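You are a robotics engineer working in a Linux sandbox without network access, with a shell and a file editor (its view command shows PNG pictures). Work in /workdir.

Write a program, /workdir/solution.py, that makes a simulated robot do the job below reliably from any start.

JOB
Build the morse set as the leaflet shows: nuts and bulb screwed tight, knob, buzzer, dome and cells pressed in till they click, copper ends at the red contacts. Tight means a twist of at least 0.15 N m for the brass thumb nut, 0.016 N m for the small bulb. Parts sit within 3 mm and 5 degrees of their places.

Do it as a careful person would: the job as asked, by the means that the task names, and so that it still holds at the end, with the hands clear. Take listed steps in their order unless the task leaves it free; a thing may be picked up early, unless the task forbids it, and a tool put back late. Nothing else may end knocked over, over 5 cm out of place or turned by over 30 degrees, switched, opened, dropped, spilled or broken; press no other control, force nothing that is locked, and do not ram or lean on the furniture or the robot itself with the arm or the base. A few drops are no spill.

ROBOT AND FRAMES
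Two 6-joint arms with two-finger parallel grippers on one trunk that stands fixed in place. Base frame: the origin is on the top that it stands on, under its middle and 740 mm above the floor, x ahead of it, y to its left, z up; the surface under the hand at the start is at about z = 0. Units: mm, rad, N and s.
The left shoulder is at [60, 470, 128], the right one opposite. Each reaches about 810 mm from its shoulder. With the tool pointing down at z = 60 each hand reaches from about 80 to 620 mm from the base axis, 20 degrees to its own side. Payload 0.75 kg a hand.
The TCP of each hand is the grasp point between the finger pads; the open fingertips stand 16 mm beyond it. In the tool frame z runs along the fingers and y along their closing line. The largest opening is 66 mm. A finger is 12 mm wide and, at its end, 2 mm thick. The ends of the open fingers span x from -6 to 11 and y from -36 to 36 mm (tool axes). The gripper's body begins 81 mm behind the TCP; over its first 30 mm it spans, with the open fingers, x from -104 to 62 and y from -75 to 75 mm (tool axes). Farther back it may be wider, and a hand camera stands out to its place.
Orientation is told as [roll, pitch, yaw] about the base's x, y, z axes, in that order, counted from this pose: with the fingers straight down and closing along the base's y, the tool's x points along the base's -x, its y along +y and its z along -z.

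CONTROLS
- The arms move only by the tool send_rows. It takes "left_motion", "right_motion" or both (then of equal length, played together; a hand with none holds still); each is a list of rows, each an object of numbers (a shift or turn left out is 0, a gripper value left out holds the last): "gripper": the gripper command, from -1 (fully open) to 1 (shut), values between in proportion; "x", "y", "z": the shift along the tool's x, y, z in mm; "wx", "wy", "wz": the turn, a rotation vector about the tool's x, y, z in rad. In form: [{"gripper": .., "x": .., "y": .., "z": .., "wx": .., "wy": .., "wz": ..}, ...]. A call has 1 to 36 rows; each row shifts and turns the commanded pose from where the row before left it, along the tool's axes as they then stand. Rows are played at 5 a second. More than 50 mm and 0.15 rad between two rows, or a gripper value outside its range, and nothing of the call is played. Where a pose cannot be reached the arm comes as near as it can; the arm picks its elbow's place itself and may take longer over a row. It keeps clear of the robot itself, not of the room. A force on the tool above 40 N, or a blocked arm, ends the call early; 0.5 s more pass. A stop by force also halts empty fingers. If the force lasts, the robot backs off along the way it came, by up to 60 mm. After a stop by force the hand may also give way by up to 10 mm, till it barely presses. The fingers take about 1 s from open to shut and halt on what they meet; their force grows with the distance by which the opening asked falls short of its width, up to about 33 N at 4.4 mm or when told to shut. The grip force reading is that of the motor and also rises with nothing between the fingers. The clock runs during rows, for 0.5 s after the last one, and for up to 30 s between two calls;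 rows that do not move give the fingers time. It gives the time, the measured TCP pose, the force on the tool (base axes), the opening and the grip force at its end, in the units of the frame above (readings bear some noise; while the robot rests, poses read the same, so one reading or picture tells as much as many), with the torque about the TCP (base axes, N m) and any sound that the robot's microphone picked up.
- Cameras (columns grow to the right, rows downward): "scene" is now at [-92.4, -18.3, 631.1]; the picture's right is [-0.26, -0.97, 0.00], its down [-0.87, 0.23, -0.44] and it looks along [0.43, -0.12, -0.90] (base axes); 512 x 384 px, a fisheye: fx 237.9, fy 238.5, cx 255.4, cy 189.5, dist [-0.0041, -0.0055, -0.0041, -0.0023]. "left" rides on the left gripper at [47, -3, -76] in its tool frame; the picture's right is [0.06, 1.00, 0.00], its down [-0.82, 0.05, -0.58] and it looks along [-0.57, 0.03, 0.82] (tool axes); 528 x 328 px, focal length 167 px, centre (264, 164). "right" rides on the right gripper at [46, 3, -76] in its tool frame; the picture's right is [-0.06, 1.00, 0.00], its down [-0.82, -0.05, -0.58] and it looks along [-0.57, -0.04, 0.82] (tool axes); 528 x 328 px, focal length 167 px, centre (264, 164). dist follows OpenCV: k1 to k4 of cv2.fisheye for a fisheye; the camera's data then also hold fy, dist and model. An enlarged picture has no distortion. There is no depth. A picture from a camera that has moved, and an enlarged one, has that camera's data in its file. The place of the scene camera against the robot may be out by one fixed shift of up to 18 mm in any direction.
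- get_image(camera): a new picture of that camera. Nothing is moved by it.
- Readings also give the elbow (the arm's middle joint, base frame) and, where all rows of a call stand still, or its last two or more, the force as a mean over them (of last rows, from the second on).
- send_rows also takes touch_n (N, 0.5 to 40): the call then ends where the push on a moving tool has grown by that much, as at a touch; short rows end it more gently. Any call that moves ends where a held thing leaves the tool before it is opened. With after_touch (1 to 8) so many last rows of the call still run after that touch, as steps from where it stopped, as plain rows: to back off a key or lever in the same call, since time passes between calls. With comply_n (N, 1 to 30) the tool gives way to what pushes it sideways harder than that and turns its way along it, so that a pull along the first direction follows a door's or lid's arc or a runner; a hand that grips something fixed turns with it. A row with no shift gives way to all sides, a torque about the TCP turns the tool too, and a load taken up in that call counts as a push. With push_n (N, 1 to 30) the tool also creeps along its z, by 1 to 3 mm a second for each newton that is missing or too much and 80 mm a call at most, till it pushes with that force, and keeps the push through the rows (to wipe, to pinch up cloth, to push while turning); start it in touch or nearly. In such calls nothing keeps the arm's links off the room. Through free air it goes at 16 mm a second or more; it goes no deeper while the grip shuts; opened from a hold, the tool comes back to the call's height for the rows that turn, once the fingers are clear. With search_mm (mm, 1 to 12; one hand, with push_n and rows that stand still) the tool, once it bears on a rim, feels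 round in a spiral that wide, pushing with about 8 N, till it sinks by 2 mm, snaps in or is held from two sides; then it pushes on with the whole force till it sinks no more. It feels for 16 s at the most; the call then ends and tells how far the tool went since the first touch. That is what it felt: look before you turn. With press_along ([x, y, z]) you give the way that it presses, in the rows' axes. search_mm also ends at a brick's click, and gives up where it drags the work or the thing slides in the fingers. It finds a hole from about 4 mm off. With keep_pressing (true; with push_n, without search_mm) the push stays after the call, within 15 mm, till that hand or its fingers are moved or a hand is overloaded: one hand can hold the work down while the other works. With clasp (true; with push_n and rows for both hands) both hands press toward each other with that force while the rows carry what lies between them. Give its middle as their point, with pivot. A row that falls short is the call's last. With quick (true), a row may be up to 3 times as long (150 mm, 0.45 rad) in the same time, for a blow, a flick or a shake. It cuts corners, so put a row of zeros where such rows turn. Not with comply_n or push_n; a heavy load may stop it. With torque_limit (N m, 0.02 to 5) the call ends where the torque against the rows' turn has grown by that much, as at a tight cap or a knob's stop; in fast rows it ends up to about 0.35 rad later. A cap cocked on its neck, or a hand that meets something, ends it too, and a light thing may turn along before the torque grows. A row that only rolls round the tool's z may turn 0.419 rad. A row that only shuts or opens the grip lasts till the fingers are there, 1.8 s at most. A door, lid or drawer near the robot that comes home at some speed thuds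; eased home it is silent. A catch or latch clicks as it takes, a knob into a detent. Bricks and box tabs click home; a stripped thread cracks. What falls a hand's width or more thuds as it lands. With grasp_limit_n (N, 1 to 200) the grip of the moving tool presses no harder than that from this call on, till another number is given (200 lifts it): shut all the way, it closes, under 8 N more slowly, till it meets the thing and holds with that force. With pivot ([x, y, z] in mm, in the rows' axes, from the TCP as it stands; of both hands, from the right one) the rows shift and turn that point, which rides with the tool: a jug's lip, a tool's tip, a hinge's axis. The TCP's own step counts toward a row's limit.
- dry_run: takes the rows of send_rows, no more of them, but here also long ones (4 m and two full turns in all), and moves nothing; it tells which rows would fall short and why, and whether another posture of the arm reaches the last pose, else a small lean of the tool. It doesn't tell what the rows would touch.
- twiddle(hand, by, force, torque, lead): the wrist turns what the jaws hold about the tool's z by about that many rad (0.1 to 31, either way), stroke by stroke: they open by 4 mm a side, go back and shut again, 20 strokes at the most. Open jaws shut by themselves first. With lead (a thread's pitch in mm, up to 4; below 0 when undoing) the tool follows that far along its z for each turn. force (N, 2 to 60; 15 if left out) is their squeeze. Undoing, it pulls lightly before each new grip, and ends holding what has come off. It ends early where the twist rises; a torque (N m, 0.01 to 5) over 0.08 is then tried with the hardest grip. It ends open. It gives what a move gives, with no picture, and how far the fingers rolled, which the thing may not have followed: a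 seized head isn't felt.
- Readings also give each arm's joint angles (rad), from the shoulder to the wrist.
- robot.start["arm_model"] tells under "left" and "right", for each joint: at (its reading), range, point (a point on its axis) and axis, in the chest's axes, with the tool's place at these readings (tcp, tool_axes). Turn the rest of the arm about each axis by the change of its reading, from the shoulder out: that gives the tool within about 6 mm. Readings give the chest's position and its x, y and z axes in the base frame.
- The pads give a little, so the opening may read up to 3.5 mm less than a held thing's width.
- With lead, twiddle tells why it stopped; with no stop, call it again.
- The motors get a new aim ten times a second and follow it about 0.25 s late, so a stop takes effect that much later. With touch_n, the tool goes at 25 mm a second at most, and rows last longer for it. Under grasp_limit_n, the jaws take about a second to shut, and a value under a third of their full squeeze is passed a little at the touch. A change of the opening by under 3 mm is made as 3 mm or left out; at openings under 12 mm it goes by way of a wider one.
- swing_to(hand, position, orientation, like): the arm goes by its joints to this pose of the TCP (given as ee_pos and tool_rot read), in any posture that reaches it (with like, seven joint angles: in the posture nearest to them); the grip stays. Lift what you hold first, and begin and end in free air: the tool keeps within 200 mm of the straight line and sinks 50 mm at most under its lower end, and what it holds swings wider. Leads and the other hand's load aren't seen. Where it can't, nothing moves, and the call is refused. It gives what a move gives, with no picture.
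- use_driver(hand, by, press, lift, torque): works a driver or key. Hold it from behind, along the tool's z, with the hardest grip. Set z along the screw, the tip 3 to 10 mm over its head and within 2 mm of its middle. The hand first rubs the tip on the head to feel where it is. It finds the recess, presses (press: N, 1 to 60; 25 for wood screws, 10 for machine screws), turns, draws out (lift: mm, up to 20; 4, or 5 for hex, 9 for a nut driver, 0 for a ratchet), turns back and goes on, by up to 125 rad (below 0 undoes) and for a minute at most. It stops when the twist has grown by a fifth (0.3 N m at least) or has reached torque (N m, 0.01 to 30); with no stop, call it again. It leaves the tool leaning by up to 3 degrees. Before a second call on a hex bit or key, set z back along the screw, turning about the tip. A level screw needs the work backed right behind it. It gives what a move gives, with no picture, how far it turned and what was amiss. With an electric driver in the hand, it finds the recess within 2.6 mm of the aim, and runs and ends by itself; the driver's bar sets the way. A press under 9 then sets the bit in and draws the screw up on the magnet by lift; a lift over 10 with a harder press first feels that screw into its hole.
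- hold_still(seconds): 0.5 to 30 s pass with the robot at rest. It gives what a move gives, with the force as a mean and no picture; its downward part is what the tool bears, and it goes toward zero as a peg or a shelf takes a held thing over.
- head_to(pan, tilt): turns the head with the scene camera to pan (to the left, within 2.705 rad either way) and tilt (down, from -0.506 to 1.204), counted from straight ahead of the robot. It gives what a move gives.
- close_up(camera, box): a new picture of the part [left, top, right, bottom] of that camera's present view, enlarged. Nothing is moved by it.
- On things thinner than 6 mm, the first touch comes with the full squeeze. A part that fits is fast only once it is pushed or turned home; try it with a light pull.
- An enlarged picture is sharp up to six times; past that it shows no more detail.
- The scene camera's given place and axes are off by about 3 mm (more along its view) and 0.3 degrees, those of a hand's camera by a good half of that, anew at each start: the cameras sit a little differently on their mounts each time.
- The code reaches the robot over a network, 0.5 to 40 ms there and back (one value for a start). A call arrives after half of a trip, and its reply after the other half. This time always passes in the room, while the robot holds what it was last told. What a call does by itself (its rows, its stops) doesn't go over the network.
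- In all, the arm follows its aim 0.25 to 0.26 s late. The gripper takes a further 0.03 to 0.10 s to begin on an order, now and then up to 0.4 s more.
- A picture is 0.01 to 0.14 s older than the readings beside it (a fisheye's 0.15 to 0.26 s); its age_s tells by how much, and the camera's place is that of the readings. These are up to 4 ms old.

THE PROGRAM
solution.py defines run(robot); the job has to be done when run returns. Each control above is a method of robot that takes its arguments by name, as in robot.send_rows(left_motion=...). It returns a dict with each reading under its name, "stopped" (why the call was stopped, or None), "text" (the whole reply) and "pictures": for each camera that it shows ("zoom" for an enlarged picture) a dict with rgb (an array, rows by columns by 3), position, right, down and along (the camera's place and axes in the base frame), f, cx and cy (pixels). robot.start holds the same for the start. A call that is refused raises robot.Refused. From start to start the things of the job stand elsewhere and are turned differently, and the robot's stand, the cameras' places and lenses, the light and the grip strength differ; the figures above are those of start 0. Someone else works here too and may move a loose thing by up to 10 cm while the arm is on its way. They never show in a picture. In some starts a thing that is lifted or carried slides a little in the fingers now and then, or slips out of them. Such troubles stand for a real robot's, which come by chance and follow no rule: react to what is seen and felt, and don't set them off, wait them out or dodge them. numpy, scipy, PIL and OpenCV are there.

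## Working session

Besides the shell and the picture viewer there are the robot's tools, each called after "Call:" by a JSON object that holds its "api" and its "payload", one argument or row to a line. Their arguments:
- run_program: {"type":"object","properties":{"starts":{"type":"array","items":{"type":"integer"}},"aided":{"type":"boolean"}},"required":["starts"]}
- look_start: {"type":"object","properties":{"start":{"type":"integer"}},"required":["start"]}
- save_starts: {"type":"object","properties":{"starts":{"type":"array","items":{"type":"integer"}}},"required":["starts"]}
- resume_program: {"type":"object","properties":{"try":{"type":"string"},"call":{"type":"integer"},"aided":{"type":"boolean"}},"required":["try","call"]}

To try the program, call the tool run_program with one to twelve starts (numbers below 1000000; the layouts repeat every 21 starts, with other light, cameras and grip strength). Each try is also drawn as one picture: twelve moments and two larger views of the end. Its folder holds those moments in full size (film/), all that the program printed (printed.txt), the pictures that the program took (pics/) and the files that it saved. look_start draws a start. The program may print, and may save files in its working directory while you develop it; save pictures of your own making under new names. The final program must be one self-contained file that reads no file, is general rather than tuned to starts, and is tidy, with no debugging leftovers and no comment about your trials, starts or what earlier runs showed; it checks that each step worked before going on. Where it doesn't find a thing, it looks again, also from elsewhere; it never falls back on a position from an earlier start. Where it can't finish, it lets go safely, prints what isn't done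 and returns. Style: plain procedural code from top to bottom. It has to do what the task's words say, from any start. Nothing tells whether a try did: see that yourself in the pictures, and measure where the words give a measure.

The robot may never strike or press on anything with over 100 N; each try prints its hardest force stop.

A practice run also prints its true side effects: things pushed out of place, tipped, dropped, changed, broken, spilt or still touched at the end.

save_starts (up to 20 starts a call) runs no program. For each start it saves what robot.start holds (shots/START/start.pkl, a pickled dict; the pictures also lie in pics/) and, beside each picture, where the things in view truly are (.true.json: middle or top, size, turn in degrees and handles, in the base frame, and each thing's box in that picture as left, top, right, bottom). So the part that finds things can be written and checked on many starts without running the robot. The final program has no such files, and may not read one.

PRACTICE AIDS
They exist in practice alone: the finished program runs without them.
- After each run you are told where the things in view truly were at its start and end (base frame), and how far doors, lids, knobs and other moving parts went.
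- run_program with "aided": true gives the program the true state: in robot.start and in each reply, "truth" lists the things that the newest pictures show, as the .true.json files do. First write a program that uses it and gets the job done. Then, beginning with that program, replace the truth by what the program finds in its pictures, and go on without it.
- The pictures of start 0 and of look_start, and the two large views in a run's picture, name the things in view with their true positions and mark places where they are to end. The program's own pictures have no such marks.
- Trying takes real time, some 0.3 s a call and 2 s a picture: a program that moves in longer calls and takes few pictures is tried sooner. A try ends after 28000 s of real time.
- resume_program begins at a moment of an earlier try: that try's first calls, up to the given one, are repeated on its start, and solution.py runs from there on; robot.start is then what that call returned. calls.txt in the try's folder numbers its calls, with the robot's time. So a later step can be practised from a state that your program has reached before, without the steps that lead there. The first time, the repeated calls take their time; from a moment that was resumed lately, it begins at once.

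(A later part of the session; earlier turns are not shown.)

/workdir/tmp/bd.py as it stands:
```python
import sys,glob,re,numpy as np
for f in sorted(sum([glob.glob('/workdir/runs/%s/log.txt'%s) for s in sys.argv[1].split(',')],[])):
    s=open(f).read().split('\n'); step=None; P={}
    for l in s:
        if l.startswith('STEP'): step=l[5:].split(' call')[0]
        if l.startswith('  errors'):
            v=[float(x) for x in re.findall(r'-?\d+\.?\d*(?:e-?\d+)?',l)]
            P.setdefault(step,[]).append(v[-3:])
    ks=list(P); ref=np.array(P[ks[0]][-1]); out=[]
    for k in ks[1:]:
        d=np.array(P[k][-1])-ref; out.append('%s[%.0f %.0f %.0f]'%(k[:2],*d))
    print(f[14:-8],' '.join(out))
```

Call:
{"api": "run_program", "payload": {
  "starts": [55,56,57,58,59,60,61,62,63,64,65,66]
}}

```text
start 55: the program ran to its end; ended at 1064 s after 701 calls; force stops 0; side effects: none; picture: runs/073_start55/film.png
truly, at the start (base frame, mm): morse board middle [150.0, -32.0, 20.0], turned -90.0 degrees; spacer block middle [233.0, 190.0, 10.0], turned 0.0 degrees; brass strip middle [165.0, 265.0, 21.0], turned 0.0 degrees; brass thumb nut middle [153.0, 189.0, 11.0], turned 90.0 degrees; brass thumb nut middle [107.0, 189.0, 11.0], turned 90.0 degrees; round cell middle [225.0, -258.0, 17.0], turned -95.0 degrees; round cell middle [219.0, -328.0, 17.0], turned 85.0 degrees; key knob middle [62.0, 189.0, 15.0], turned 90.0 degrees; buzzer middle [151.0, -247.0, 14.0], turned 85.0 degrees; lamp dome middle [144.0, -326.0, 23.0], turned 85.0 degrees; orange t-shirt middle [289.0, 547.0, 31.0], its own corners (two of the hem, then the upper outer ends) [[321.0, 558.0, 9.0], [295.0, 565.0, 1.0], [231.0, 633.0, 1.0], [316.0, 447.0, 2.0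]], the middle of its top edge [245.0, 530.0, 2.0], 21% lying open; magnifying glass middle [630.0, 560.0, 9.0], turned -65.0 degrees; buzzer parts tray middle [172.0, -289.0, 7.0], turned -95.0 degrees; morse set leaflet middle [444.0, -66.0, 133.0], turned -99.0 degrees; key parts tray middle [165.0, 225.0, 10.0], turned -90.0 degrees; tape measure middle [650.0, -530.0, 33.0], turned -70.0 degrees
truly, at the end (base frame, mm): morse board middle [149.0, -25.0, 20.0], turned -96.0 degrees; spacer block middle [102.0, 48.0, 24.0], turned -96.0 degrees; brass strip middle [95.0, -13.0, 35.0], turned -96.0 degrees; brass thumb nut middle [104.0, 76.0, 39.0], turned 142.0 degrees; brass thumb nut middle [98.0, 21.0, 39.0], turned 142.0 degrees; round cell middle [193.0, 63.0, 34.0], turned -96.0 degrees; round cell middle [187.0, 5.0, 34.0], turned -96.0 degrees; key knob middle [86.0, -103.0, 42.0], turned -7.0 degrees; buzzer middle [186.0, -56.0, 28.0], turned 78.0 degrees; lamp dome middle [180.0, -120.0, 41.0], turned 51.0 degrees; orange t-shirt middle [289.0, 547.0, 31.0], its own corners (two of the hem, then the upper outer ends) [[321.0, 558.0, 9.0], [295.0, 565.0, 1.0], [231.0, 633.0, 1.0], [316.0, 447.0, 2.0]], the middle of its top edge [245.0, 530.0, 2.0], 21% lying open; buzzer parts tray middle [172.0, -289.0, 7.0], turned -95.0 degrees; key parts tray middle [165.0, 225.0, 10.0], turned -90.0 degrees; tape measure middle [650.0, -530.0, 33.0], turned -70.0 degrees; magnifying glass middle [630.0, 560.0, 9.0], turned -65.0 degrees; offcut bin middle [620.0, -680.0, 63.0], turned -90.0 degrees
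The morse set is built.

start 56: the program ran to its end; ended at 1165 s after 780 calls; force stops 0; side effects: none; picture: runs/073_start56/film.png
truly, at the start (base frame, mm): morse board middle [178.0, -44.0, 20.0], turned -85.0 degrees; spacer block middle [233.0, 190.0, 10.0], turned 0.0 degrees; brass strip middle [165.0, 265.0, 21.0], turned 0.0 degrees; brass thumb nut middle [153.0, 189.0, 11.0], turned 90.0 degrees; brass thumb nut middle [107.0, 189.0, 11.0], turned 90.0 degrees; round cell middle [219.0, -267.0, 17.0], turned -90.0 degrees; round cell middle [219.0, -337.0, 17.0], turned 90.0 degrees; key knob middle [62.0, 189.0, 15.0], turned 90.0 degrees; buzzer middle [144.0, -262.0, 14.0], turned 90.0 degrees; lamp dome middle [144.0, -342.0, 23.0], turned 90.0 degrees; orange t-shirt middle [289.0, 547.0, 31.0], its own corners (two of the hem, then the upper outer ends) [[321.0, 558.0, 9.0], [295.0, 565.0, 1.0], [231.0, 633.0, 1.0], [316.0, 447.0, 2.0]], the middle of its top edge [245.0, 530.0, 2.0], 21% lying open; magnifying glass middle [630.0, 560.0, 9.0], turned -65.0 degrees; buzzer parts tray middle [169.0, -302.0, 7.0], turned -90.0 degrees; morse set leaflet middle [439.0, -83.0, 133.0], turned -93.0 degrees; key parts tray middle [165.0, 225.0, 10.0], turned -90.0 degrees
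truly, at the end (base frame, mm): morse board middle [177.0, -21.0, 20.0], turned -95.0 degrees; spacer block middle [127.0, 50.0, 24.0], turned -95.0 degrees; brass strip middle [121.0, -11.0, 35.0], turned -96.0 degrees; brass thumb nut middle [130.0, 78.0, 39.0], turned 162.0 degrees; brass thumb nut middle [125.0, 23.0, 39.0], turned 163.0 degrees; round cell middle [219.0, 68.0, 34.0], turned -95.0 degrees; round cell middle [214.0, 10.0, 34.0], turned -95.0 degrees; key knob middle [111.0, -101.0, 42.0], turned -7.0 degrees; buzzer middle [214.0, -52.0, 28.0], turned 87.0 degrees; small bulb middle [209.0, -116.0, 37.0], turned 132.0 degrees; lamp dome middle [209.0, -116.0, 41.0], turned 23.0 degrees; orange t-shirt middle [289.0, 547.0, 31.0], its own corners (two of the hem, then the upper outer ends) [[321.0, 558.0, 9.0], [295.0, 565.0, 1.0], [231.0, 633.0, 1.0], [316.0, 447.0, 2.0]], the middle of its top edge [245.0, 530.0, 2.0], 21% lying open; buzzer parts tray middle [169.0, -302.0, 7.0], turned -90.0 degrees; key parts tray middle [165.0, 225.0, 10.0], turned -90.0 degrees; tape measure middle [650.0, -530.0, 33.0], turned -70.0 degrees; magnifying glass middle [630.0, 560.0, 9.0], turned -65.0 degrees
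The morse set is built.

start 57: the program ran to its end; ended at 1086 s after 747 calls; force stops 0; side effects: none; picture: runs/073_start57/film.png
truly, at the start (base frame, mm): morse board middle [152.0, -48.0, 20.0], turned -89.0 degrees; spacer block middle [233.0, 188.0, 10.0], turned -2.0 degrees; brass strip middle [167.0, 265.0, 21.0], turned -2.0 degrees; brass thumb nut middle [153.0, 190.0, 11.0], turned 88.0 degrees; brass thumb nut middle [107.0, 191.0, 11.0], turned 88.0 degrees; round cell middle [225.0, -267.0, 17.0], turned -94.0 degrees; round cell middle [221.0, -337.0, 17.0], turned 86.0 degrees; key knob middle [62.0, 193.0, 15.0], turned 88.0 degrees; buzzer middle [150.0, -257.0, 14.0], turned 86.0 degrees; lamp dome middle [145.0, -337.0, 23.0], turned 86.0 degrees; orange t-shirt middle [289.0, 547.0, 31.0], its own corners (two of the hem, then the upper outer ends) [[321.0, 558.0, 9.0], [295.0, 565.0, 1.0], [231.0, 633.0, 1.0], [316.0, 447.0, 2.0]], the middle of its top edge [245.0, 530.0, 2.0], 21% lying open; magnifying glass middle [630.0, 560.0, 9.0], turned -65.0 degrees; buzzer parts tray middle [173.0, -299.0, 7.0], turned -94.0 degrees; key parts tray middle [166.0, 225.0, 10.0], turned -92.0 degrees; morse set leaflet middle [443.0, 71.0, 133.0], turned -83.0 degrees
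truly, at the end (base frame, mm): morse board middle [154.0, -47.0, 20.0], turned -93.0 degrees; spacer block middle [103.0, 24.0, 24.0], turned -93.0 degrees; brass strip middle [100.0, -39.0, 35.0], turned -93.0 degrees; brass thumb nut middle [104.0, 51.0, 39.0], turned 160.0 degrees; brass thumb nut middle [101.0, -4.0, 39.0], turned 129.0 degrees; round cell middle [194.0, 44.0, 34.0], turned -93.0 degrees; round cell middle [191.0, -14.0, 34.0], turned -93.0 degrees; key knob middle [95.0, -128.0, 42.0], turned -5.0 degrees; buzzer middle [193.0, -77.0, 28.0], turned 85.0 degrees; lamp dome middle [190.0, -140.0, 41.0], turned 29.0 degrees; orange t-shirt middle [289.0, 547.0, 31.0], its own corners (two of the hem, then the upper outer ends) [[321.0, 558.0, 9.0], [295.0, 565.0, 1.0], [231.0, 633.0, 1.0], [316.0, 447.0, 2.0]], the middle of its top edge [245.0, 530.0, 2.0], 21% lying open; buzzer parts tray middle [173.0, -299.0, 7.0], turned -94.0 degrees; key parts tray middle [166.0, 225.0, 10.0], turned -92.0 degrees; magnifying glass middle [630.0, 560.0, 9.0], turned -65.0 degrees; tape measure middle [650.0, -530.0, 33.0], turned -70.0 degrees
The morse set is built.

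start 58: the program ran to its end; ended at 970 s after 598 calls; force stops 0; side effects: none; picture: runs/073_start58/film.png
truly, at the start (base frame, mm): morse board middle [178.0, -37.0, 20.0], turned -95.0 degrees; spacer block middle [235.0, 195.0, 10.0], turned 2.0 degrees; brass strip middle [164.0, 267.0, 21.0], turned 2.0 degrees; brass thumb nut middle [155.0, 191.0, 11.0], turned 92.0 degrees; brass thumb nut middle [110.0, 189.0, 11.0], turned 92.0 degrees; round cell middle [225.0, -250.0, 17.0], turned -90.0 degrees; round cell middle [225.0, -320.0, 17.0], turned 90.0 degrees; key knob middle [65.0, 187.0, 15.0], turned 92.0 degrees; buzzer middle [150.0, -245.0, 14.0], turned 90.0 degrees; lamp dome middle [150.0, -325.0, 23.0], turned 90.0 degrees; orange t-shirt middle [289.0, 547.0, 31.0], its own corners (two of the hem, then the upper outer ends) [[321.0, 558.0, 9.0], [295.0, 565.0, 1.0], [231.0, 633.0, 1.0], [316.0, 447.0, 2.0]], the middle of its top edge [245.0, 530.0, 2.0], 21% lying open; morse set leaflet middle [409.0, -127.0, 133.0], turned -88.0 degrees; buzzer parts tray middle [175.0, -285.0, 7.0], turned -90.0 degrees; magnifying glass middle [630.0, 560.0, 9.0], turned -65.0 degrees; tape measure middle [650.0, -530.0, 33.0], turned -70.0 degrees; key parts tray middle [166.0, 227.0, 10.0], turned -88.0 degrees
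truly, at the end (base frame, mm): morse board middle [175.0, -20.0, 20.0], turned -100.0 degrees; spacer block middle [133.0, 57.0, 24.0], turned 80.0 degrees; brass strip middle [123.0, -6.0, 35.0], turned -101.0 degrees; brass thumb nut middle [138.0, 83.0, 39.0], turned 141.0 degrees; brass thumb nut middle [129.0, 29.0, 39.0], turned 139.0 degrees; round cell middle [226.0, 64.0, 34.0], turned -100.0 degrees; round cell middle [216.0, 7.0, 34.0], turned -100.0 degrees; key knob middle [106.0, -94.0, 42.0], turned 142.0 degrees; buzzer middle [210.0, -55.0, 28.0], turned 79.0 degrees; lamp dome middle [198.0, -118.0, 41.0], turned 50.0 degrees; orange t-shirt middle [289.0, 547.0, 31.0], its own corners (two of the hem, then the upper outer ends) [[321.0, 558.0, 9.0], [295.0, 565.0, 1.0], [231.0, 633.0, 1.0], [316.0, 447.0, 2.0]], the middle of its top edge [245.0, 530.0, 2.0], 21% lying open; buzzer parts tray middle [175.0, -285.0, 7.0], turned -90.0 degrees; key parts tray middle [166.0, 227.0, 10.0], turned -88.0 degrees; morse set leaflet middle [409.0, -127.0, 133.0], turned -88.0 degrees; tape measure middle [650.0, -530.0, 33.0], turned -70.0 degrees; magnifying glass middle [630.0, 560.0, 9.0], turned -65.0 degrees
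The morse set is built.

start 59: the program ran to its end; ended at 1165 s after 790 calls; force stops 0; side effects: none; picture: runs/073_start59/film.png
truly, at the start (base frame, mm): morse board middle [161.0, -51.0, 20.0], turned -86.0 degrees; spacer block middle [233.0, 190.0, 10.0], turned 0.0 degrees; brass strip middle [165.0, 265.0, 21.0], turned 0.0 degrees; brass thumb nut middle [153.0, 189.0, 11.0], turned 90.0 degrees; brass thumb nut middle [107.0, 189.0, 11.0], turned 90.0 degrees; round cell middle [225.0, -250.0, 17.0], turned -90.0 degrees; round cell middle [225.0, -320.0, 17.0], turned 90.0 degrees; key knob middle [62.0, 189.0, 15.0], turned 90.0 degrees; buzzer middle [150.0, -245.0, 14.0], turned 90.0 degrees; lamp dome middle [150.0, -325.0, 23.0], turned 90.0 degrees; orange t-shirt middle [289.0, 547.0, 31.0], its own corners (two of the hem, then the upper outer ends) [[321.0, 558.0, 9.0], [295.0, 565.0, 1.0], [231.0, 633.0, 1.0], [316.0, 447.0, 2.0]], the middle of its top edge [245.0, 530.0, 2.0], 21% lying open; buzzer parts tray middle [175.0, -285.0, 7.0], turned -90.0 degrees; morse set leaflet middle [440.0, -74.0, 133.0], turned -90.0 degrees; magnifying glass middle [630.0, 560.0, 9.0], turned -65.0 degrees; key parts tray middle [165.0, 225.0, 10.0], turned -90.0 degrees; felt disc middle [518.0, -337.0, 680.0], turned 90.0 degrees
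truly, at the end (base frame, mm): morse board middle [154.0, -40.0, 20.0], turned -92.0 degrees; spacer block middle [101.0, 30.0, 24.0], turned -91.0 degrees; brass strip middle [98.0, -32.0, 35.0], turned -93.0 degrees; brass thumb nut middle [102.0, 57.0, 39.0], turned 162.0 degrees; brass thumb nut middle [100.0, 2.0, 39.0], turned 160.0 degrees; round cell middle [192.0, 51.0, 34.0], turned -92.0 degrees; round cell middle [190.0, -7.0, 34.0], turned -92.0 degrees; key knob middle [94.0, -122.0, 42.0], turned -2.0 degrees; buzzer middle [193.0, -69.0, 28.0], turned 87.0 degrees; small bulb middle [191.0, -133.0, 37.0], turned 151.0 degrees; lamp dome middle [191.0, -133.0, 41.0], turned 61.0 degrees; orange t-shirt middle [289.0, 547.0, 31.0], its own corners (two of the hem, then the upper outer ends) [[321.0, 558.0, 9.0], [295.0, 565.0, 1.0], [231.0, 633.0, 1.0], [316.0, 447.0, 2.0]], the middle of its top edge [245.0, 530.0, 2.0], 21% lying open; buzzer parts tray middle [175.0, -285.0, 7.0], turned -90.0 degrees; key parts tray middle [165.0, 225.0, 10.0], turned -90.0 degrees; tape measure middle [650.0, -530.0, 33.0], turned -70.0 degrees; magnifying glass middle [630.0, 560.0, 9.0], turned -65.0 degrees
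The morse set is built.

start 60: the program ran to its end; ended at 1103 s after 672 calls; force stops 0; side effects: none; picture: runs/073_start60/film.png
truly, at the start (base frame, mm): morse board middle [159.0, -10.0, 20.0], turned -91.0 degrees; spacer block middle [236.0, 192.0, 10.0], turned 1.0 degrees; brass strip middle [166.0, 265.0, 21.0], turned 1.0 degrees; brass thumb nut middle [156.0, 189.0, 11.0], turned 91.0 degrees; brass thumb nut middle [110.0, 188.0, 11.0], turned 91.0 degrees; round cell middle [228.0, -253.0, 17.0], turned -93.0 degrees; round cell middle [225.0, -323.0, 17.0], turned 87.0 degrees; key knob middle [65.0, 187.0, 15.0], turned 91.0 degrees; buzzer middle [154.0, -245.0, 14.0], turned 87.0 degrees; lamp dome middle [150.0, -324.0, 23.0], turned 87.0 degrees; morse set leaflet middle [443.0, 23.0, 133.0], turned -97.0 degrees; buzzer parts tray middle [177.0, -286.0, 7.0], turned -93.0 degrees; key parts tray middle [167.0, 225.0, 10.0], turned -89.0 degrees; tape measure middle [650.0, -530.0, 33.0], turned -70.0 degrees; offcut bin middle [620.0, -680.0, 63.0], turned -90.0 degrees
truly, at the end (base frame, mm): morse board middle [155.0, -4.0, 20.0], turned -95.0 degrees; spacer block middle [106.0, 68.0, 24.0], turned 85.0 degrees; brass strip middle [101.0, 5.0, 35.0], turned -95.0 degrees; brass thumb nut middle [108.0, 95.0, 39.0], turned 144.0 degrees; brass thumb nut middle [104.0, 41.0, 39.0], turned 162.0 degrees; round cell middle [198.0, 85.0, 34.0], turned -94.0 degrees; round cell middle [193.0, 27.0, 35.0], turned -95.0 degrees; key knob middle [93.0, -85.0, 42.0], turned -60.0 degrees; buzzer middle [193.0, -35.0, 28.0], turned 83.0 degrees; lamp dome middle [187.0, -99.0, 41.0], turned 54.0 degrees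; orange t-shirt middle [289.0, 547.0, 31.0], its own corners (two of the hem, then the upper outer ends) [[321.0, 558.0, 9.0], [295.0, 565.0, 1.0], [231.0, 633.0, 1.0], [316.0, 447.0, 2.0]], the middle of its top edge [245.0, 530.0, 2.0], 21% lying open; buzzer parts tray middle [177.0, -286.0, 7.0], turned -93.0 degrees; key parts tray middle [167.0, 225.0, 10.0], turned -89.0 degrees; magnifying glass middle [630.0, 560.0, 9.0], turned -65.0 degrees; tape measure middle [650.0, -530.0, 33.0], turned -70.0 degrees; offcut bin middle [620.0, -680.0, 63.0], turned -90.0 degrees
knob: the knob is not where it was
The morse set is built.

start 61: the program ran to its end; ended at 1122 s after 727 calls; force stops 0; side effects: none; picture: runs/073_start61/film.png
truly, at the start (base frame, mm): morse board middle [160.0, -25.0, 20.0], turned -86.0 degrees; spacer block middle [230.0, 198.0, 10.0], turned -1.0 degrees; brass strip middle [164.0, 275.0, 21.0], turned -1.0 degrees; brass thumb nut middle [150.0, 199.0, 11.0], turned 89.0 degrees; brass thumb nut middle [104.0, 200.0, 11.0], turned 89.0 degrees; round cell middle [219.0, -249.0, 17.0], turned -84.0 degrees; round cell middle [225.0, -319.0, 17.0], turned 96.0 degrees; key knob middle [59.0, 201.0, 15.0], turned 89.0 degrees; buzzer middle [143.0, -251.0, 14.0], turned 96.0 degrees; lamp dome middle [151.0, -331.0, 23.0], turned 96.0 degrees; morse set leaflet middle [438.0, -65.0, 133.0], turned -93.0 degrees; key parts tray middle [163.0, 235.0, 10.0], turned -91.0 degrees; buzzer parts tray middle [172.0, -289.0, 7.0], turned -84.0 degrees
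truly, at the end (base frame, mm): morse board middle [164.0, -17.0, 20.0], turned -91.0 degrees; spacer block middle [110.0, 52.0, 24.0], turned -91.0 degrees; brass strip middle [109.0, -11.0, 35.0], turned -91.0 degrees; brass thumb nut middle [110.0, 79.0, 39.0], turned 149.0 degrees; brass thumb nut middle [110.0, 24.0, 39.0], turned 148.0 degrees; round cell middle [200.0, 75.0, 34.0], turned -91.0 degrees; round cell middle [200.0, 17.0, 34.0], turned -91.0 degrees; key knob middle [108.0, -101.0, 42.0], turned -4.0 degrees; buzzer middle [204.0, -45.0, 28.0], turned 97.0 degrees; small bulb middle [203.0, -109.0, 37.0], turned 158.0 degrees; lamp dome middle [203.0, -109.0, 41.0], turned 63.0 degrees; orange t-shirt middle [289.0, 547.0, 31.0], its own corners (two of the hem, then the upper outer ends) [[321.0, 558.0, 9.0], [295.0, 565.0, 1.0], [231.0, 633.0, 1.0], [316.0, 447.0, 2.0]], the middle of its top edge [245.0, 530.0, 2.0], 21% lying open; buzzer parts tray middle [172.0, -289.0, 7.0], turned -84.0 degrees; key parts tray middle [163.0, 235.0, 10.0], turned -91.0 degrees; tape measure middle [650.0, -530.0, 33.0], turned -70.0 degrees; magnifying glass middle [630.0, 560.0, 9.0], turned -65.0 degrees
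The morse set is built.

start 62: the program ran to its end; ended at 1106 s after 704 calls; force stops 0; side effects: none; picture: runs/073_start62/film.png
truly, at the start (base frame, mm): morse board middle [176.0, -23.0, 20.0], turned -99.0 degrees; spacer block middle [233.0, 190.0, 10.0], turned 0.0 degrees; brass strip middle [165.0, 265.0, 21.0], turned 0.0 degrees; brass thumb nut middle [153.0, 189.0, 11.0], turned 90.0 degrees; brass thumb nut middle [107.0, 189.0, 11.0], turned 90.0 degrees; round cell middle [227.0, -228.0, 17.0], turned -90.0 degrees; round cell middle [227.0, -298.0, 17.0], turned 90.0 degrees; key knob middle [62.0, 189.0, 15.0], turned 90.0 degrees; buzzer middle [152.0, -223.0, 14.0], turned 90.0 degrees; lamp dome middle [152.0, -303.0, 23.0], turned 90.0 degrees; morse set leaflet middle [444.0, -64.0, 133.0], turned -83.0 degrees; key parts tray middle [165.0, 225.0, 10.0], turned -90.0 degrees; buzzer parts tray middle [177.0, -263.0, 7.0], turned -90.0 degrees; felt disc middle [518.0, -337.0, 680.0], turned 90.0 degrees; disc board middle [590.0, -375.0, 670.0], turned 90.0 degrees; tape measure middle [650.0, -530.0, 33.0], turned -70.0 degrees
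truly, at the end (base frame, mm): morse board middle [176.0, -5.0, 20.0], turned -105.0 degrees; spacer block middle [142.0, 75.0, 24.0], turned 75.0 degrees; brass strip middle [125.0, 15.0, 35.0], turned -106.0 degrees; brass thumb nut middle [148.0, 101.0, 39.0], turned 152.0 degrees; brass thumb nut middle [134.0, 48.0, 39.0], turned 150.0 degrees; round cell middle [234.0, 75.0, 34.0], turned -105.0 degrees; round cell middle [219.0, 19.0, 34.0], turned -105.0 degrees; key knob middle [101.0, -72.0, 42.0], turned 45.0 degrees; buzzer middle [208.0, -42.0, 28.0], turned 102.0 degrees; lamp dome middle [191.0, -104.0, 41.0], turned 107.0 degrees; orange t-shirt middle [289.0, 547.0, 31.0], its own corners (two of the hem, then the upper outer ends) [[321.0, 558.0, 9.0], [295.0, 565.0, 1.0], [231.0, 633.0, 1.0], [316.0, 447.0, 2.0]], the middle of its top edge [245.0, 530.0, 2.0], 21% lying open; buzzer parts tray middle [177.0, -263.0, 7.0], turned -90.0 degrees; key parts tray middle [165.0, 225.0, 10.0], turned -90.0 degrees; tape measure middle [650.0, -530.0, 33.0], turned -70.0 degrees; magnifying glass middle [630.0, 560.0, 9.0], turned -65.0 degrees; offcut bin middle [620.0, -680.0, 63.0], turned -90.0 degrees
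The morse set is built.

start 63: the program ran to its end; ended at 1018 s after 624 calls; force stops 0; side effects: none; picture: runs/073_start63/film.png
truly, at the start (base frame, mm): morse board middle [176.0, -44.0, 20.0], turned -88.0 degrees; spacer block middle [233.0, 190.0, 10.0], turned 0.0 degrees; brass strip middle [165.0, 265.0, 21.0], turned 0.0 degrees; brass thumb nut middle [153.0, 189.0, 11.0], turned 90.0 degrees; brass thumb nut middle [107.0, 189.0, 11.0], turned 90.0 degrees; round cell middle [225.0, -250.0, 17.0], turned -90.0 degrees; round cell middle [225.0, -320.0, 17.0], turned 90.0 degrees; key knob middle [62.0, 189.0, 15.0], turned 90.0 degrees; buzzer middle [150.0, -245.0, 14.0], turned 90.0 degrees; lamp dome middle [150.0, -325.0, 23.0], turned 90.0 degrees; orange t-shirt middle [289.0, 547.0, 31.0], its own corners (two of the hem, then the upper outer ends) [[321.0, 558.0, 9.0], [295.0, 565.0, 1.0], [231.0, 633.0, 1.0], [316.0, 447.0, 2.0]], the middle of its top edge [245.0, 530.0, 2.0], 21% lying open; buzzer parts tray middle [175.0, -285.0, 7.0], turned -90.0 degrees; magnifying glass middle [630.0, 560.0, 9.0], turned -65.0 degrees; morse set leaflet middle [437.0, 33.0, 133.0], turned -85.0 degrees; key parts tray middle [165.0, 225.0, 10.0], turned -90.0 degrees
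truly, at the end (base frame, mm): morse board middle [173.0, -33.0, 20.0], turned -95.0 degrees; spacer block middle [125.0, 39.0, 24.0], turned -95.0 degrees; brass strip middle [119.0, -23.0, 35.0], turned -96.0 degrees; brass thumb nut middle [127.0, 67.0, 39.0], turned 159.0 degrees; brass thumb nut middle [122.0, 12.0, 39.0], turned 159.0 degrees; round cell middle [217.0, 55.0, 34.0], turned -95.0 degrees; round cell middle [211.0, -2.0, 34.0], turned -95.0 degrees; key knob middle [109.0, -113.0, 42.0], turned -7.0 degrees; buzzer middle [211.0, -64.0, 28.0], turned 84.0 degrees; lamp dome middle [205.0, -128.0, 41.0], turned 112.0 degrees; orange t-shirt middle [289.0, 547.0, 31.0], its own corners (two of the hem, then the upper outer ends) [[321.0, 558.0, 9.0], [295.0, 565.0, 1.0], [231.0, 633.0, 1.0], [316.0, 447.0, 2.0]], the middle of its top edge [245.0, 530.0, 2.0], 21% lying open; buzzer parts tray middle [175.0, -285.0, 7.0], turned -90.0 degrees; key parts tray middle [165.0, 225.0, 10.0], turned -90.0 degrees; tape measure middle [650.0, -530.0, 33.0], turned -70.0 degrees; magnifying glass middle [630.0, 560.0, 9.0], turned -65.0 degrees; offcut bin middle [620.0, -680.0, 63.0], turned -90.0 degrees
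The morse set is built.

start 64: the program ran to its end; ended at 1428 s after 873 calls; force stops 0; side effects: none; picture: runs/073_start64/film.png
truly, at the start (base frame, mm): morse board middle [183.0, -18.0, 20.0], turned -90.0 degrees; spacer block middle [233.0, 190.0, 10.0], turned 0.0 degrees; brass strip middle [165.0, 265.0, 21.0], turned 0.0 degrees; brass thumb nut middle [153.0, 189.0, 11.0], turned 90.0 degrees; brass thumb nut middle [107.0, 189.0, 11.0], turned 90.0 degrees; round cell middle [218.0, -271.0, 17.0], turned -92.0 degrees; round cell middle [215.0, -341.0, 17.0], turned 88.0 degrees; key knob middle [62.0, 189.0, 15.0], turned 90.0 degrees; buzzer middle [143.0, -263.0, 14.0], turned 88.0 degrees; lamp dome middle [140.0, -343.0, 23.0], turned 88.0 degrees; orange t-shirt middle [289.0, 547.0, 31.0], its own corners (two of the hem, then the upper outer ends) [[321.0, 558.0, 9.0], [295.0, 565.0, 1.0], [231.0, 633.0, 1.0], [316.0, 447.0, 2.0]], the middle of its top edge [245.0, 530.0, 2.0], 21% lying open; buzzer parts tray middle [167.0, -304.0, 7.0], turned -92.0 degrees; magnifying glass middle [630.0, 560.0, 9.0], turned -65.0 degrees; key parts tray middle [165.0, 225.0, 10.0], turned -90.0 degrees; tape measure middle [650.0, -530.0, 33.0], turned -70.0 degrees; morse set leaflet middle [415.0, -15.0, 133.0], turned -89.0 degrees
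truly, at the end (base frame, mm): morse board middle [185.0, -6.0, 20.0], turned -96.0 degrees; spacer block middle [137.0, 66.0, 24.0], turned -96.0 degrees; brass strip middle [131.0, 4.0, 35.0], turned -96.0 degrees; brass thumb nut middle [139.0, 94.0, 39.0], turned 143.0 degrees; brass thumb nut middle [134.0, 39.0, 39.0], turned 126.0 degrees; round cell middle [229.0, 82.0, 34.0], turned -95.0 degrees; round cell middle [223.0, 24.0, 34.0], turned -96.0 degrees; key knob middle [121.0, -86.0, 42.0], turned 39.0 degrees; buzzer middle [222.0, -38.0, 28.0], turned 80.0 degrees; lamp dome middle [216.0, -102.0, 41.0], turned 20.0 degrees; orange t-shirt middle [289.0, 547.0, 31.0], its own corners (two of the hem, then the upper outer ends) [[321.0, 558.0, 9.0], [295.0, 565.0, 1.0], [231.0, 633.0, 1.0], [316.0, 447.0, 2.0]], the middle of its top edge [245.0, 530.0, 2.0], 21% lying open; buzzer parts tray middle [167.0, -304.0, 7.0], turned -92.0 degrees; key parts tray middle [165.0, 225.0, 10.0], turned -90.0 degrees; tape measure middle [650.0, -530.0, 33.0], turned -70.0 degrees; magnifying glass middle [630.0, 560.0, 9.0], turned -65.0 degrees; offcut bin middle [620.0, -680.0, 63.0], turned -90.0 degrees
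nut 2: stopped in row 17 (left hand): the held thing left the tool; the commanded pose is now the measured one
nut 2: the fingers do not get down around the nut
The morse set is built.

start 65: the program ran to its end; ended at 1226 s after 785 calls; force stops 0; side effects: none; picture: runs/073_start65/film.png
truly, at the start (base frame, mm): morse board middle [159.0, -10.0, 20.0], turned -89.0 degrees; spacer block middle [231.0, 191.0, 10.0], turned 1.0 degrees; brass strip middle [162.0, 265.0, 21.0], turned 1.0 degrees; brass thumb nut middle [151.0, 189.0, 11.0], turned 91.0 degrees; brass thumb nut middle [105.0, 188.0, 11.0], turned 91.0 degrees; round cell middle [227.0, -235.0, 17.0], turned -92.0 degrees; round cell middle [225.0, -305.0, 17.0], turned 88.0 degrees; key knob middle [60.0, 188.0, 15.0], turned 91.0 degrees; buzzer middle [152.0, -227.0, 14.0], turned 88.0 degrees; lamp dome middle [149.0, -307.0, 23.0], turned 88.0 degrees; morse set leaflet middle [435.0, -4.0, 133.0], turned -90.0 degrees; key parts tray middle [163.0, 225.0, 10.0], turned -89.0 degrees; buzzer parts tray middle [176.0, -268.0, 7.0], turned -92.0 degrees; tape measure middle [650.0, -530.0, 33.0], turned -70.0 degrees
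truly, at the end (base frame, mm): morse board middle [162.0, -8.0, 20.0], turned -94.0 degrees; spacer block middle [112.0, 62.0, 24.0], turned -94.0 degrees; brass strip middle [108.0, 0.0, 35.0], turned -94.0 degrees; brass thumb nut middle [113.0, 90.0, 39.0], turned 164.0 degrees; brass thumb nut middle [110.0, 35.0, 39.0], turned 163.0 degrees; round cell middle [203.0, 82.0, 34.0], turned -94.0 degrees; round cell middle [199.0, 23.0, 35.0], turned -93.0 degrees; key knob middle [102.0, -90.0, 42.0], turned 26.0 degrees; buzzer middle [200.0, -39.0, 28.0], turned 85.0 degrees; lamp dome middle [196.0, -103.0, 41.0], turned 86.0 degrees; orange t-shirt middle [289.0, 547.0, 31.0], its own corners (two of the hem, then the upper outer ends) [[321.0, 558.0, 9.0], [295.0, 565.0, 1.0], [231.0, 633.0, 1.0], [316.0, 447.0, 2.0]], the middle of its top edge [245.0, 530.0, 2.0], 21% lying open; buzzer parts tray middle [176.0, -268.0, 7.0], turned -92.0 degrees; key parts tray middle [163.0, 225.0, 10.0], turned -89.0 degrees; tape measure middle [650.0, -530.0, 33.0], turned -70.0 degrees; magnifying glass middle [630.0, 560.0, 9.0], turned -65.0 degrees; offcut bin middle [620.0, -680.0, 63.0], turned -90.0 degrees
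spacer: the spacer is not where it was
The morse set is built.

start 66: the program ran to its end; ended at 1175 s after 756 calls; force stops 0; side effects: none; picture: runs/073_start66/film.png
truly, at the start (base frame, mm): morse board middle [158.0, -11.0, 20.0], turned -85.0 degrees; spacer block middle [236.0, 201.0, 10.0], turned 1.0 degrees; brass strip middle [167.0, 275.0, 21.0], turned 1.0 degrees; brass thumb nut middle [156.0, 199.0, 11.0], turned 91.0 degrees; brass thumb nut middle [110.0, 198.0, 11.0], turned 91.0 degrees; round cell middle [227.0, -265.0, 17.0], turned -95.0 degrees; round cell middle [220.0, -335.0, 17.0], turned 85.0 degrees; key knob middle [65.0, 197.0, 15.0], turned 91.0 degrees; buzzer middle [152.0, -253.0, 14.0], turned 85.0 degrees; lamp dome middle [145.0, -333.0, 23.0], turned 85.0 degrees; morse set leaflet middle [448.0, -119.0, 133.0], turned -80.0 degrees; key parts tray middle [167.0, 235.0, 10.0], turned -89.0 degrees; buzzer parts tray middle [174.0, -295.0, 7.0], turned -95.0 degrees
truly, at the end (base frame, mm): morse board middle [161.0, 10.0, 20.0], turned -95.0 degrees; spacer block middle [112.0, 83.0, 24.0], turned -95.0 degrees; brass strip middle [106.0, 20.0, 35.0], turned -95.0 degrees; brass thumb nut middle [114.0, 109.0, 39.0], turned 147.0 degrees; brass thumb nut middle [109.0, 55.0, 39.0], turned 160.0 degrees; round cell middle [203.0, 99.0, 34.0], turned -94.0 degrees; round cell middle [198.0, 41.0, 34.0], turned -94.0 degrees; key knob middle [98.0, -69.0, 42.0], turned 26.0 degrees; buzzer middle [198.0, -21.0, 28.0], turned 82.0 degrees; lamp dome middle [193.0, -85.0, 41.0], turned 39.0 degrees; orange t-shirt middle [289.0, 547.0, 31.0], its own corners (two of the hem, then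 the upper outer ends) [[321.0, 558.0, 9.0], [295.0, 565.0, 1.0], [231.0, 633.0, 1.0], [316.0, 447.0, 2.0]], the middle of its top edge [245.0, 530.0, 2.0], 21% lying open; buzzer parts tray middle [174.0, -295.0, 7.0], turned -95.0 degrees; key parts tray middle [167.0, 235.0, 10.0], turned -89.0 degrees; tape measure middle [650.0, -530.0, 33.0], turned -70.0 degrees; morse set leaflet middle [448.0, -119.0, 133.0], turned -80.0 degrees; magnifying glass middle [630.0, 560.0, 9.0], turned -65.0 degrees
dome: the dome is not where it was
The morse set is built.
```

```bash
cd /workdir; for r in runs/073_*; do echo -n "$r: "; grep -a "^    twist\|^STEP nut 2" $r/log.txt | awk '{if ($1=="STEP") printf "| "; else printf "%d ", $2*100}'; echo; done; grep -a -h "heard" runs/073*/log.txt | sed 's/.*heard/heard/' | cut -c1-60 | sort | uniq -c; python tmp/bd.py '073*'
```

```text
runs/073_start55: 27 33 30 27 26 24 28 28 23 27 31 28 21 20 23 28 34 33 23 26 30 28 28 27 28 28 19 18 | 23 27 33 34 33 24 25 32 35 
runs/073_start56: 25 23 27 19 26 31 21 18 14 25 22 16 28 30 15 27 31 23 25 35 | 14 21 26 31 23 23 29 29 24 13 18 24 26 17 12 22 26 22 26 21 29 30 23 19 20 27 18 16 
runs/073_start57: 22 24 31 38 | 27 31 34 37 
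runs/073_start58: 25 28 34 35 | 31 32 29 22 32 35 
runs/073_start59: 20 23 19 14 20 20 14 6 12 22 19 12 21 23 17 25 22 16 17 24 22 18 15 18 18 21 16 20 10 19 24 17 12 22 24 17 17 18 21 20 13 18 | 14 19 26 20 17 16 21 19 16 12 14 19 12 14 17 16 16 22 18 15 23 23 21 13 15 16 16 18 27 15 12 21 21 22 18 23 21 17 11 18 19 21 
runs/073_start60: 26 29 31 23 17 23 34 26 27 36 | 25 26 34 36 
runs/073_start61: 26 16 12 21 27 21 24 26 26 22 18 16 19 25 23 26 20 16 22 25 22 17 24 31 31 23 30 26 | 23 23 21 16 22 24 20 15 21 23 19 17 17 21 15 21 28 19 15 21 30 19 16 28 34 26 26 30 
runs/073_start62: 16 23 22 26 33 25 17 28 27 22 14 15 26 24 27 30 16 19 23 35 | 27 31 28 23 20 27 27 20 25 29 28 21 17 21 19 28 30 24 15 25 27 25 24 30 30 23 13 19 
runs/073_start63: 23 27 34 35 | 26 22 28 33 35 
runs/073_start64: 25 31 29 24 18 24 30 32 23 28 33 28 27 21 22 27 31 34 24 17 30 38 | 19 24 27 36 
runs/073_start65: 14 28 24 21 23 25 27 24 13 24 18 26 15 21 19 31 28 25 18 26 33 21 19 15 21 22 19 20 | 14 23 32 31 24 21 29 28 17 19 21 21 22 18 15 26 28 30 19 24 25 24 17 17 22 26 22 21 
runs/073_start66: 21 16 21 25 22 25 22 27 27 19 16 18 19 18 16 26 13 15 20 22 20 15 21 23 19 12 16 23 | 21 19 23 30 22 23 27 24 24 20 19 22 24 15 24 17 19 24 25 20 25 26 23 19 20 20 22 18 
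     60 heard: snap
073_start55 st[-0 0 -0] nu[2 3 -2] nu[0 9 -5] kn[-1 8 -6] bu[-2 7 -6] bu[-2 5 -7] do[-3 5 -7] ce[-2 5 -7] ce[-2 5 -7]
073_start56 st[-0 0 -0] nu[3 6 -2] nu[-3 21 -11] kn[-5 19 -11] bu[-5 18 -11] bu[-4 21 -10] do[-4 21 -11] ce[-3 22 -11] ce[-3 22 -11]
073_start57 st[0 -0 -0] nu[2 1 -1] nu[3 3 -3] kn[7 0 -1] bu[6 -1 -1] bu[6 -3 -2] do[6 -1 -2] ce[6 -1 -2] ce[6 -1 -2]
073_start58 st[1 -0 0] nu[0 7 -1] nu[-2 17 -6] kn[-2 16 -5] bu[-5 15 -6] bu[-4 13 -6] do[-4 14 -6] ce[-4 12 -6] ce[-4 12 -6]
073_start59 st[-0 -0 -0] nu[0 2 -1] nu[-8 11 -6] kn[-6 10 -5] bu[-6 9 -5] bu[-6 10 -5] do[-6 11 -5] ce[-5 12 -5] ce[-5 12 -5]
073_start60 st[0 -1 0] nu[-2 2 -0] nu[-2 5 -2] kn[-1 6 -2] bu[-2 7 -2] bu[-4 9 -4] do[-3 9 -4] ce[-4 7 -4] ce[-3 9 -4]
073_start61 st[0 -1 0] nu[4 1 -2] nu[4 5 -5] kn[-2 2 -7] bu[-1 0 -7] bu[-2 1 -6] do[-1 2 -6] ce[1 3 -7] ce[0 3 -7]
073_start62 st[0 -1 0] nu[1 6 -2] nu[-1 16 -6] kn[-1 16 -6] bu[-2 14 -6] bu[1 16 -6] do[0 17 -6] ce[0 17 -6] ce[0 16 -6]
073_start63 st[0 1 -0] nu[0 2 -1] nu[-1 13 -7] kn[-1 12 -6] bu[-1 11 -6] bu[-2 11 -7] do[-2 11 -7] ce[-1 12 -7] ce[-1 12 -7]
073_start64 st[-0 -0 0] nu[-1 6 -1] nu[2 14 -6] kn[3 14 -6] bu[2 12 -6] bu[3 13 -6] do[2 13 -6] ce[1 14 -6] ce[2 13 -6]
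073_start65 st[1 2 -0] nu[4 3 -2] nu[5 5 -4] kn[5 8 -4] bu[3 4 -4] bu[2 2 -5] do[2 2 -5] ce[3 5 -5] ce[2 2 -5]
073_start66 st[-0 -0 -0] nu[5 6 -4] nu[2 20 -11] kn[1 19 -11] bu[1 19 -11] bu[3 21 -10] do[3 21 -10] ce[3 20 -10] ce[3 21 -10]
```

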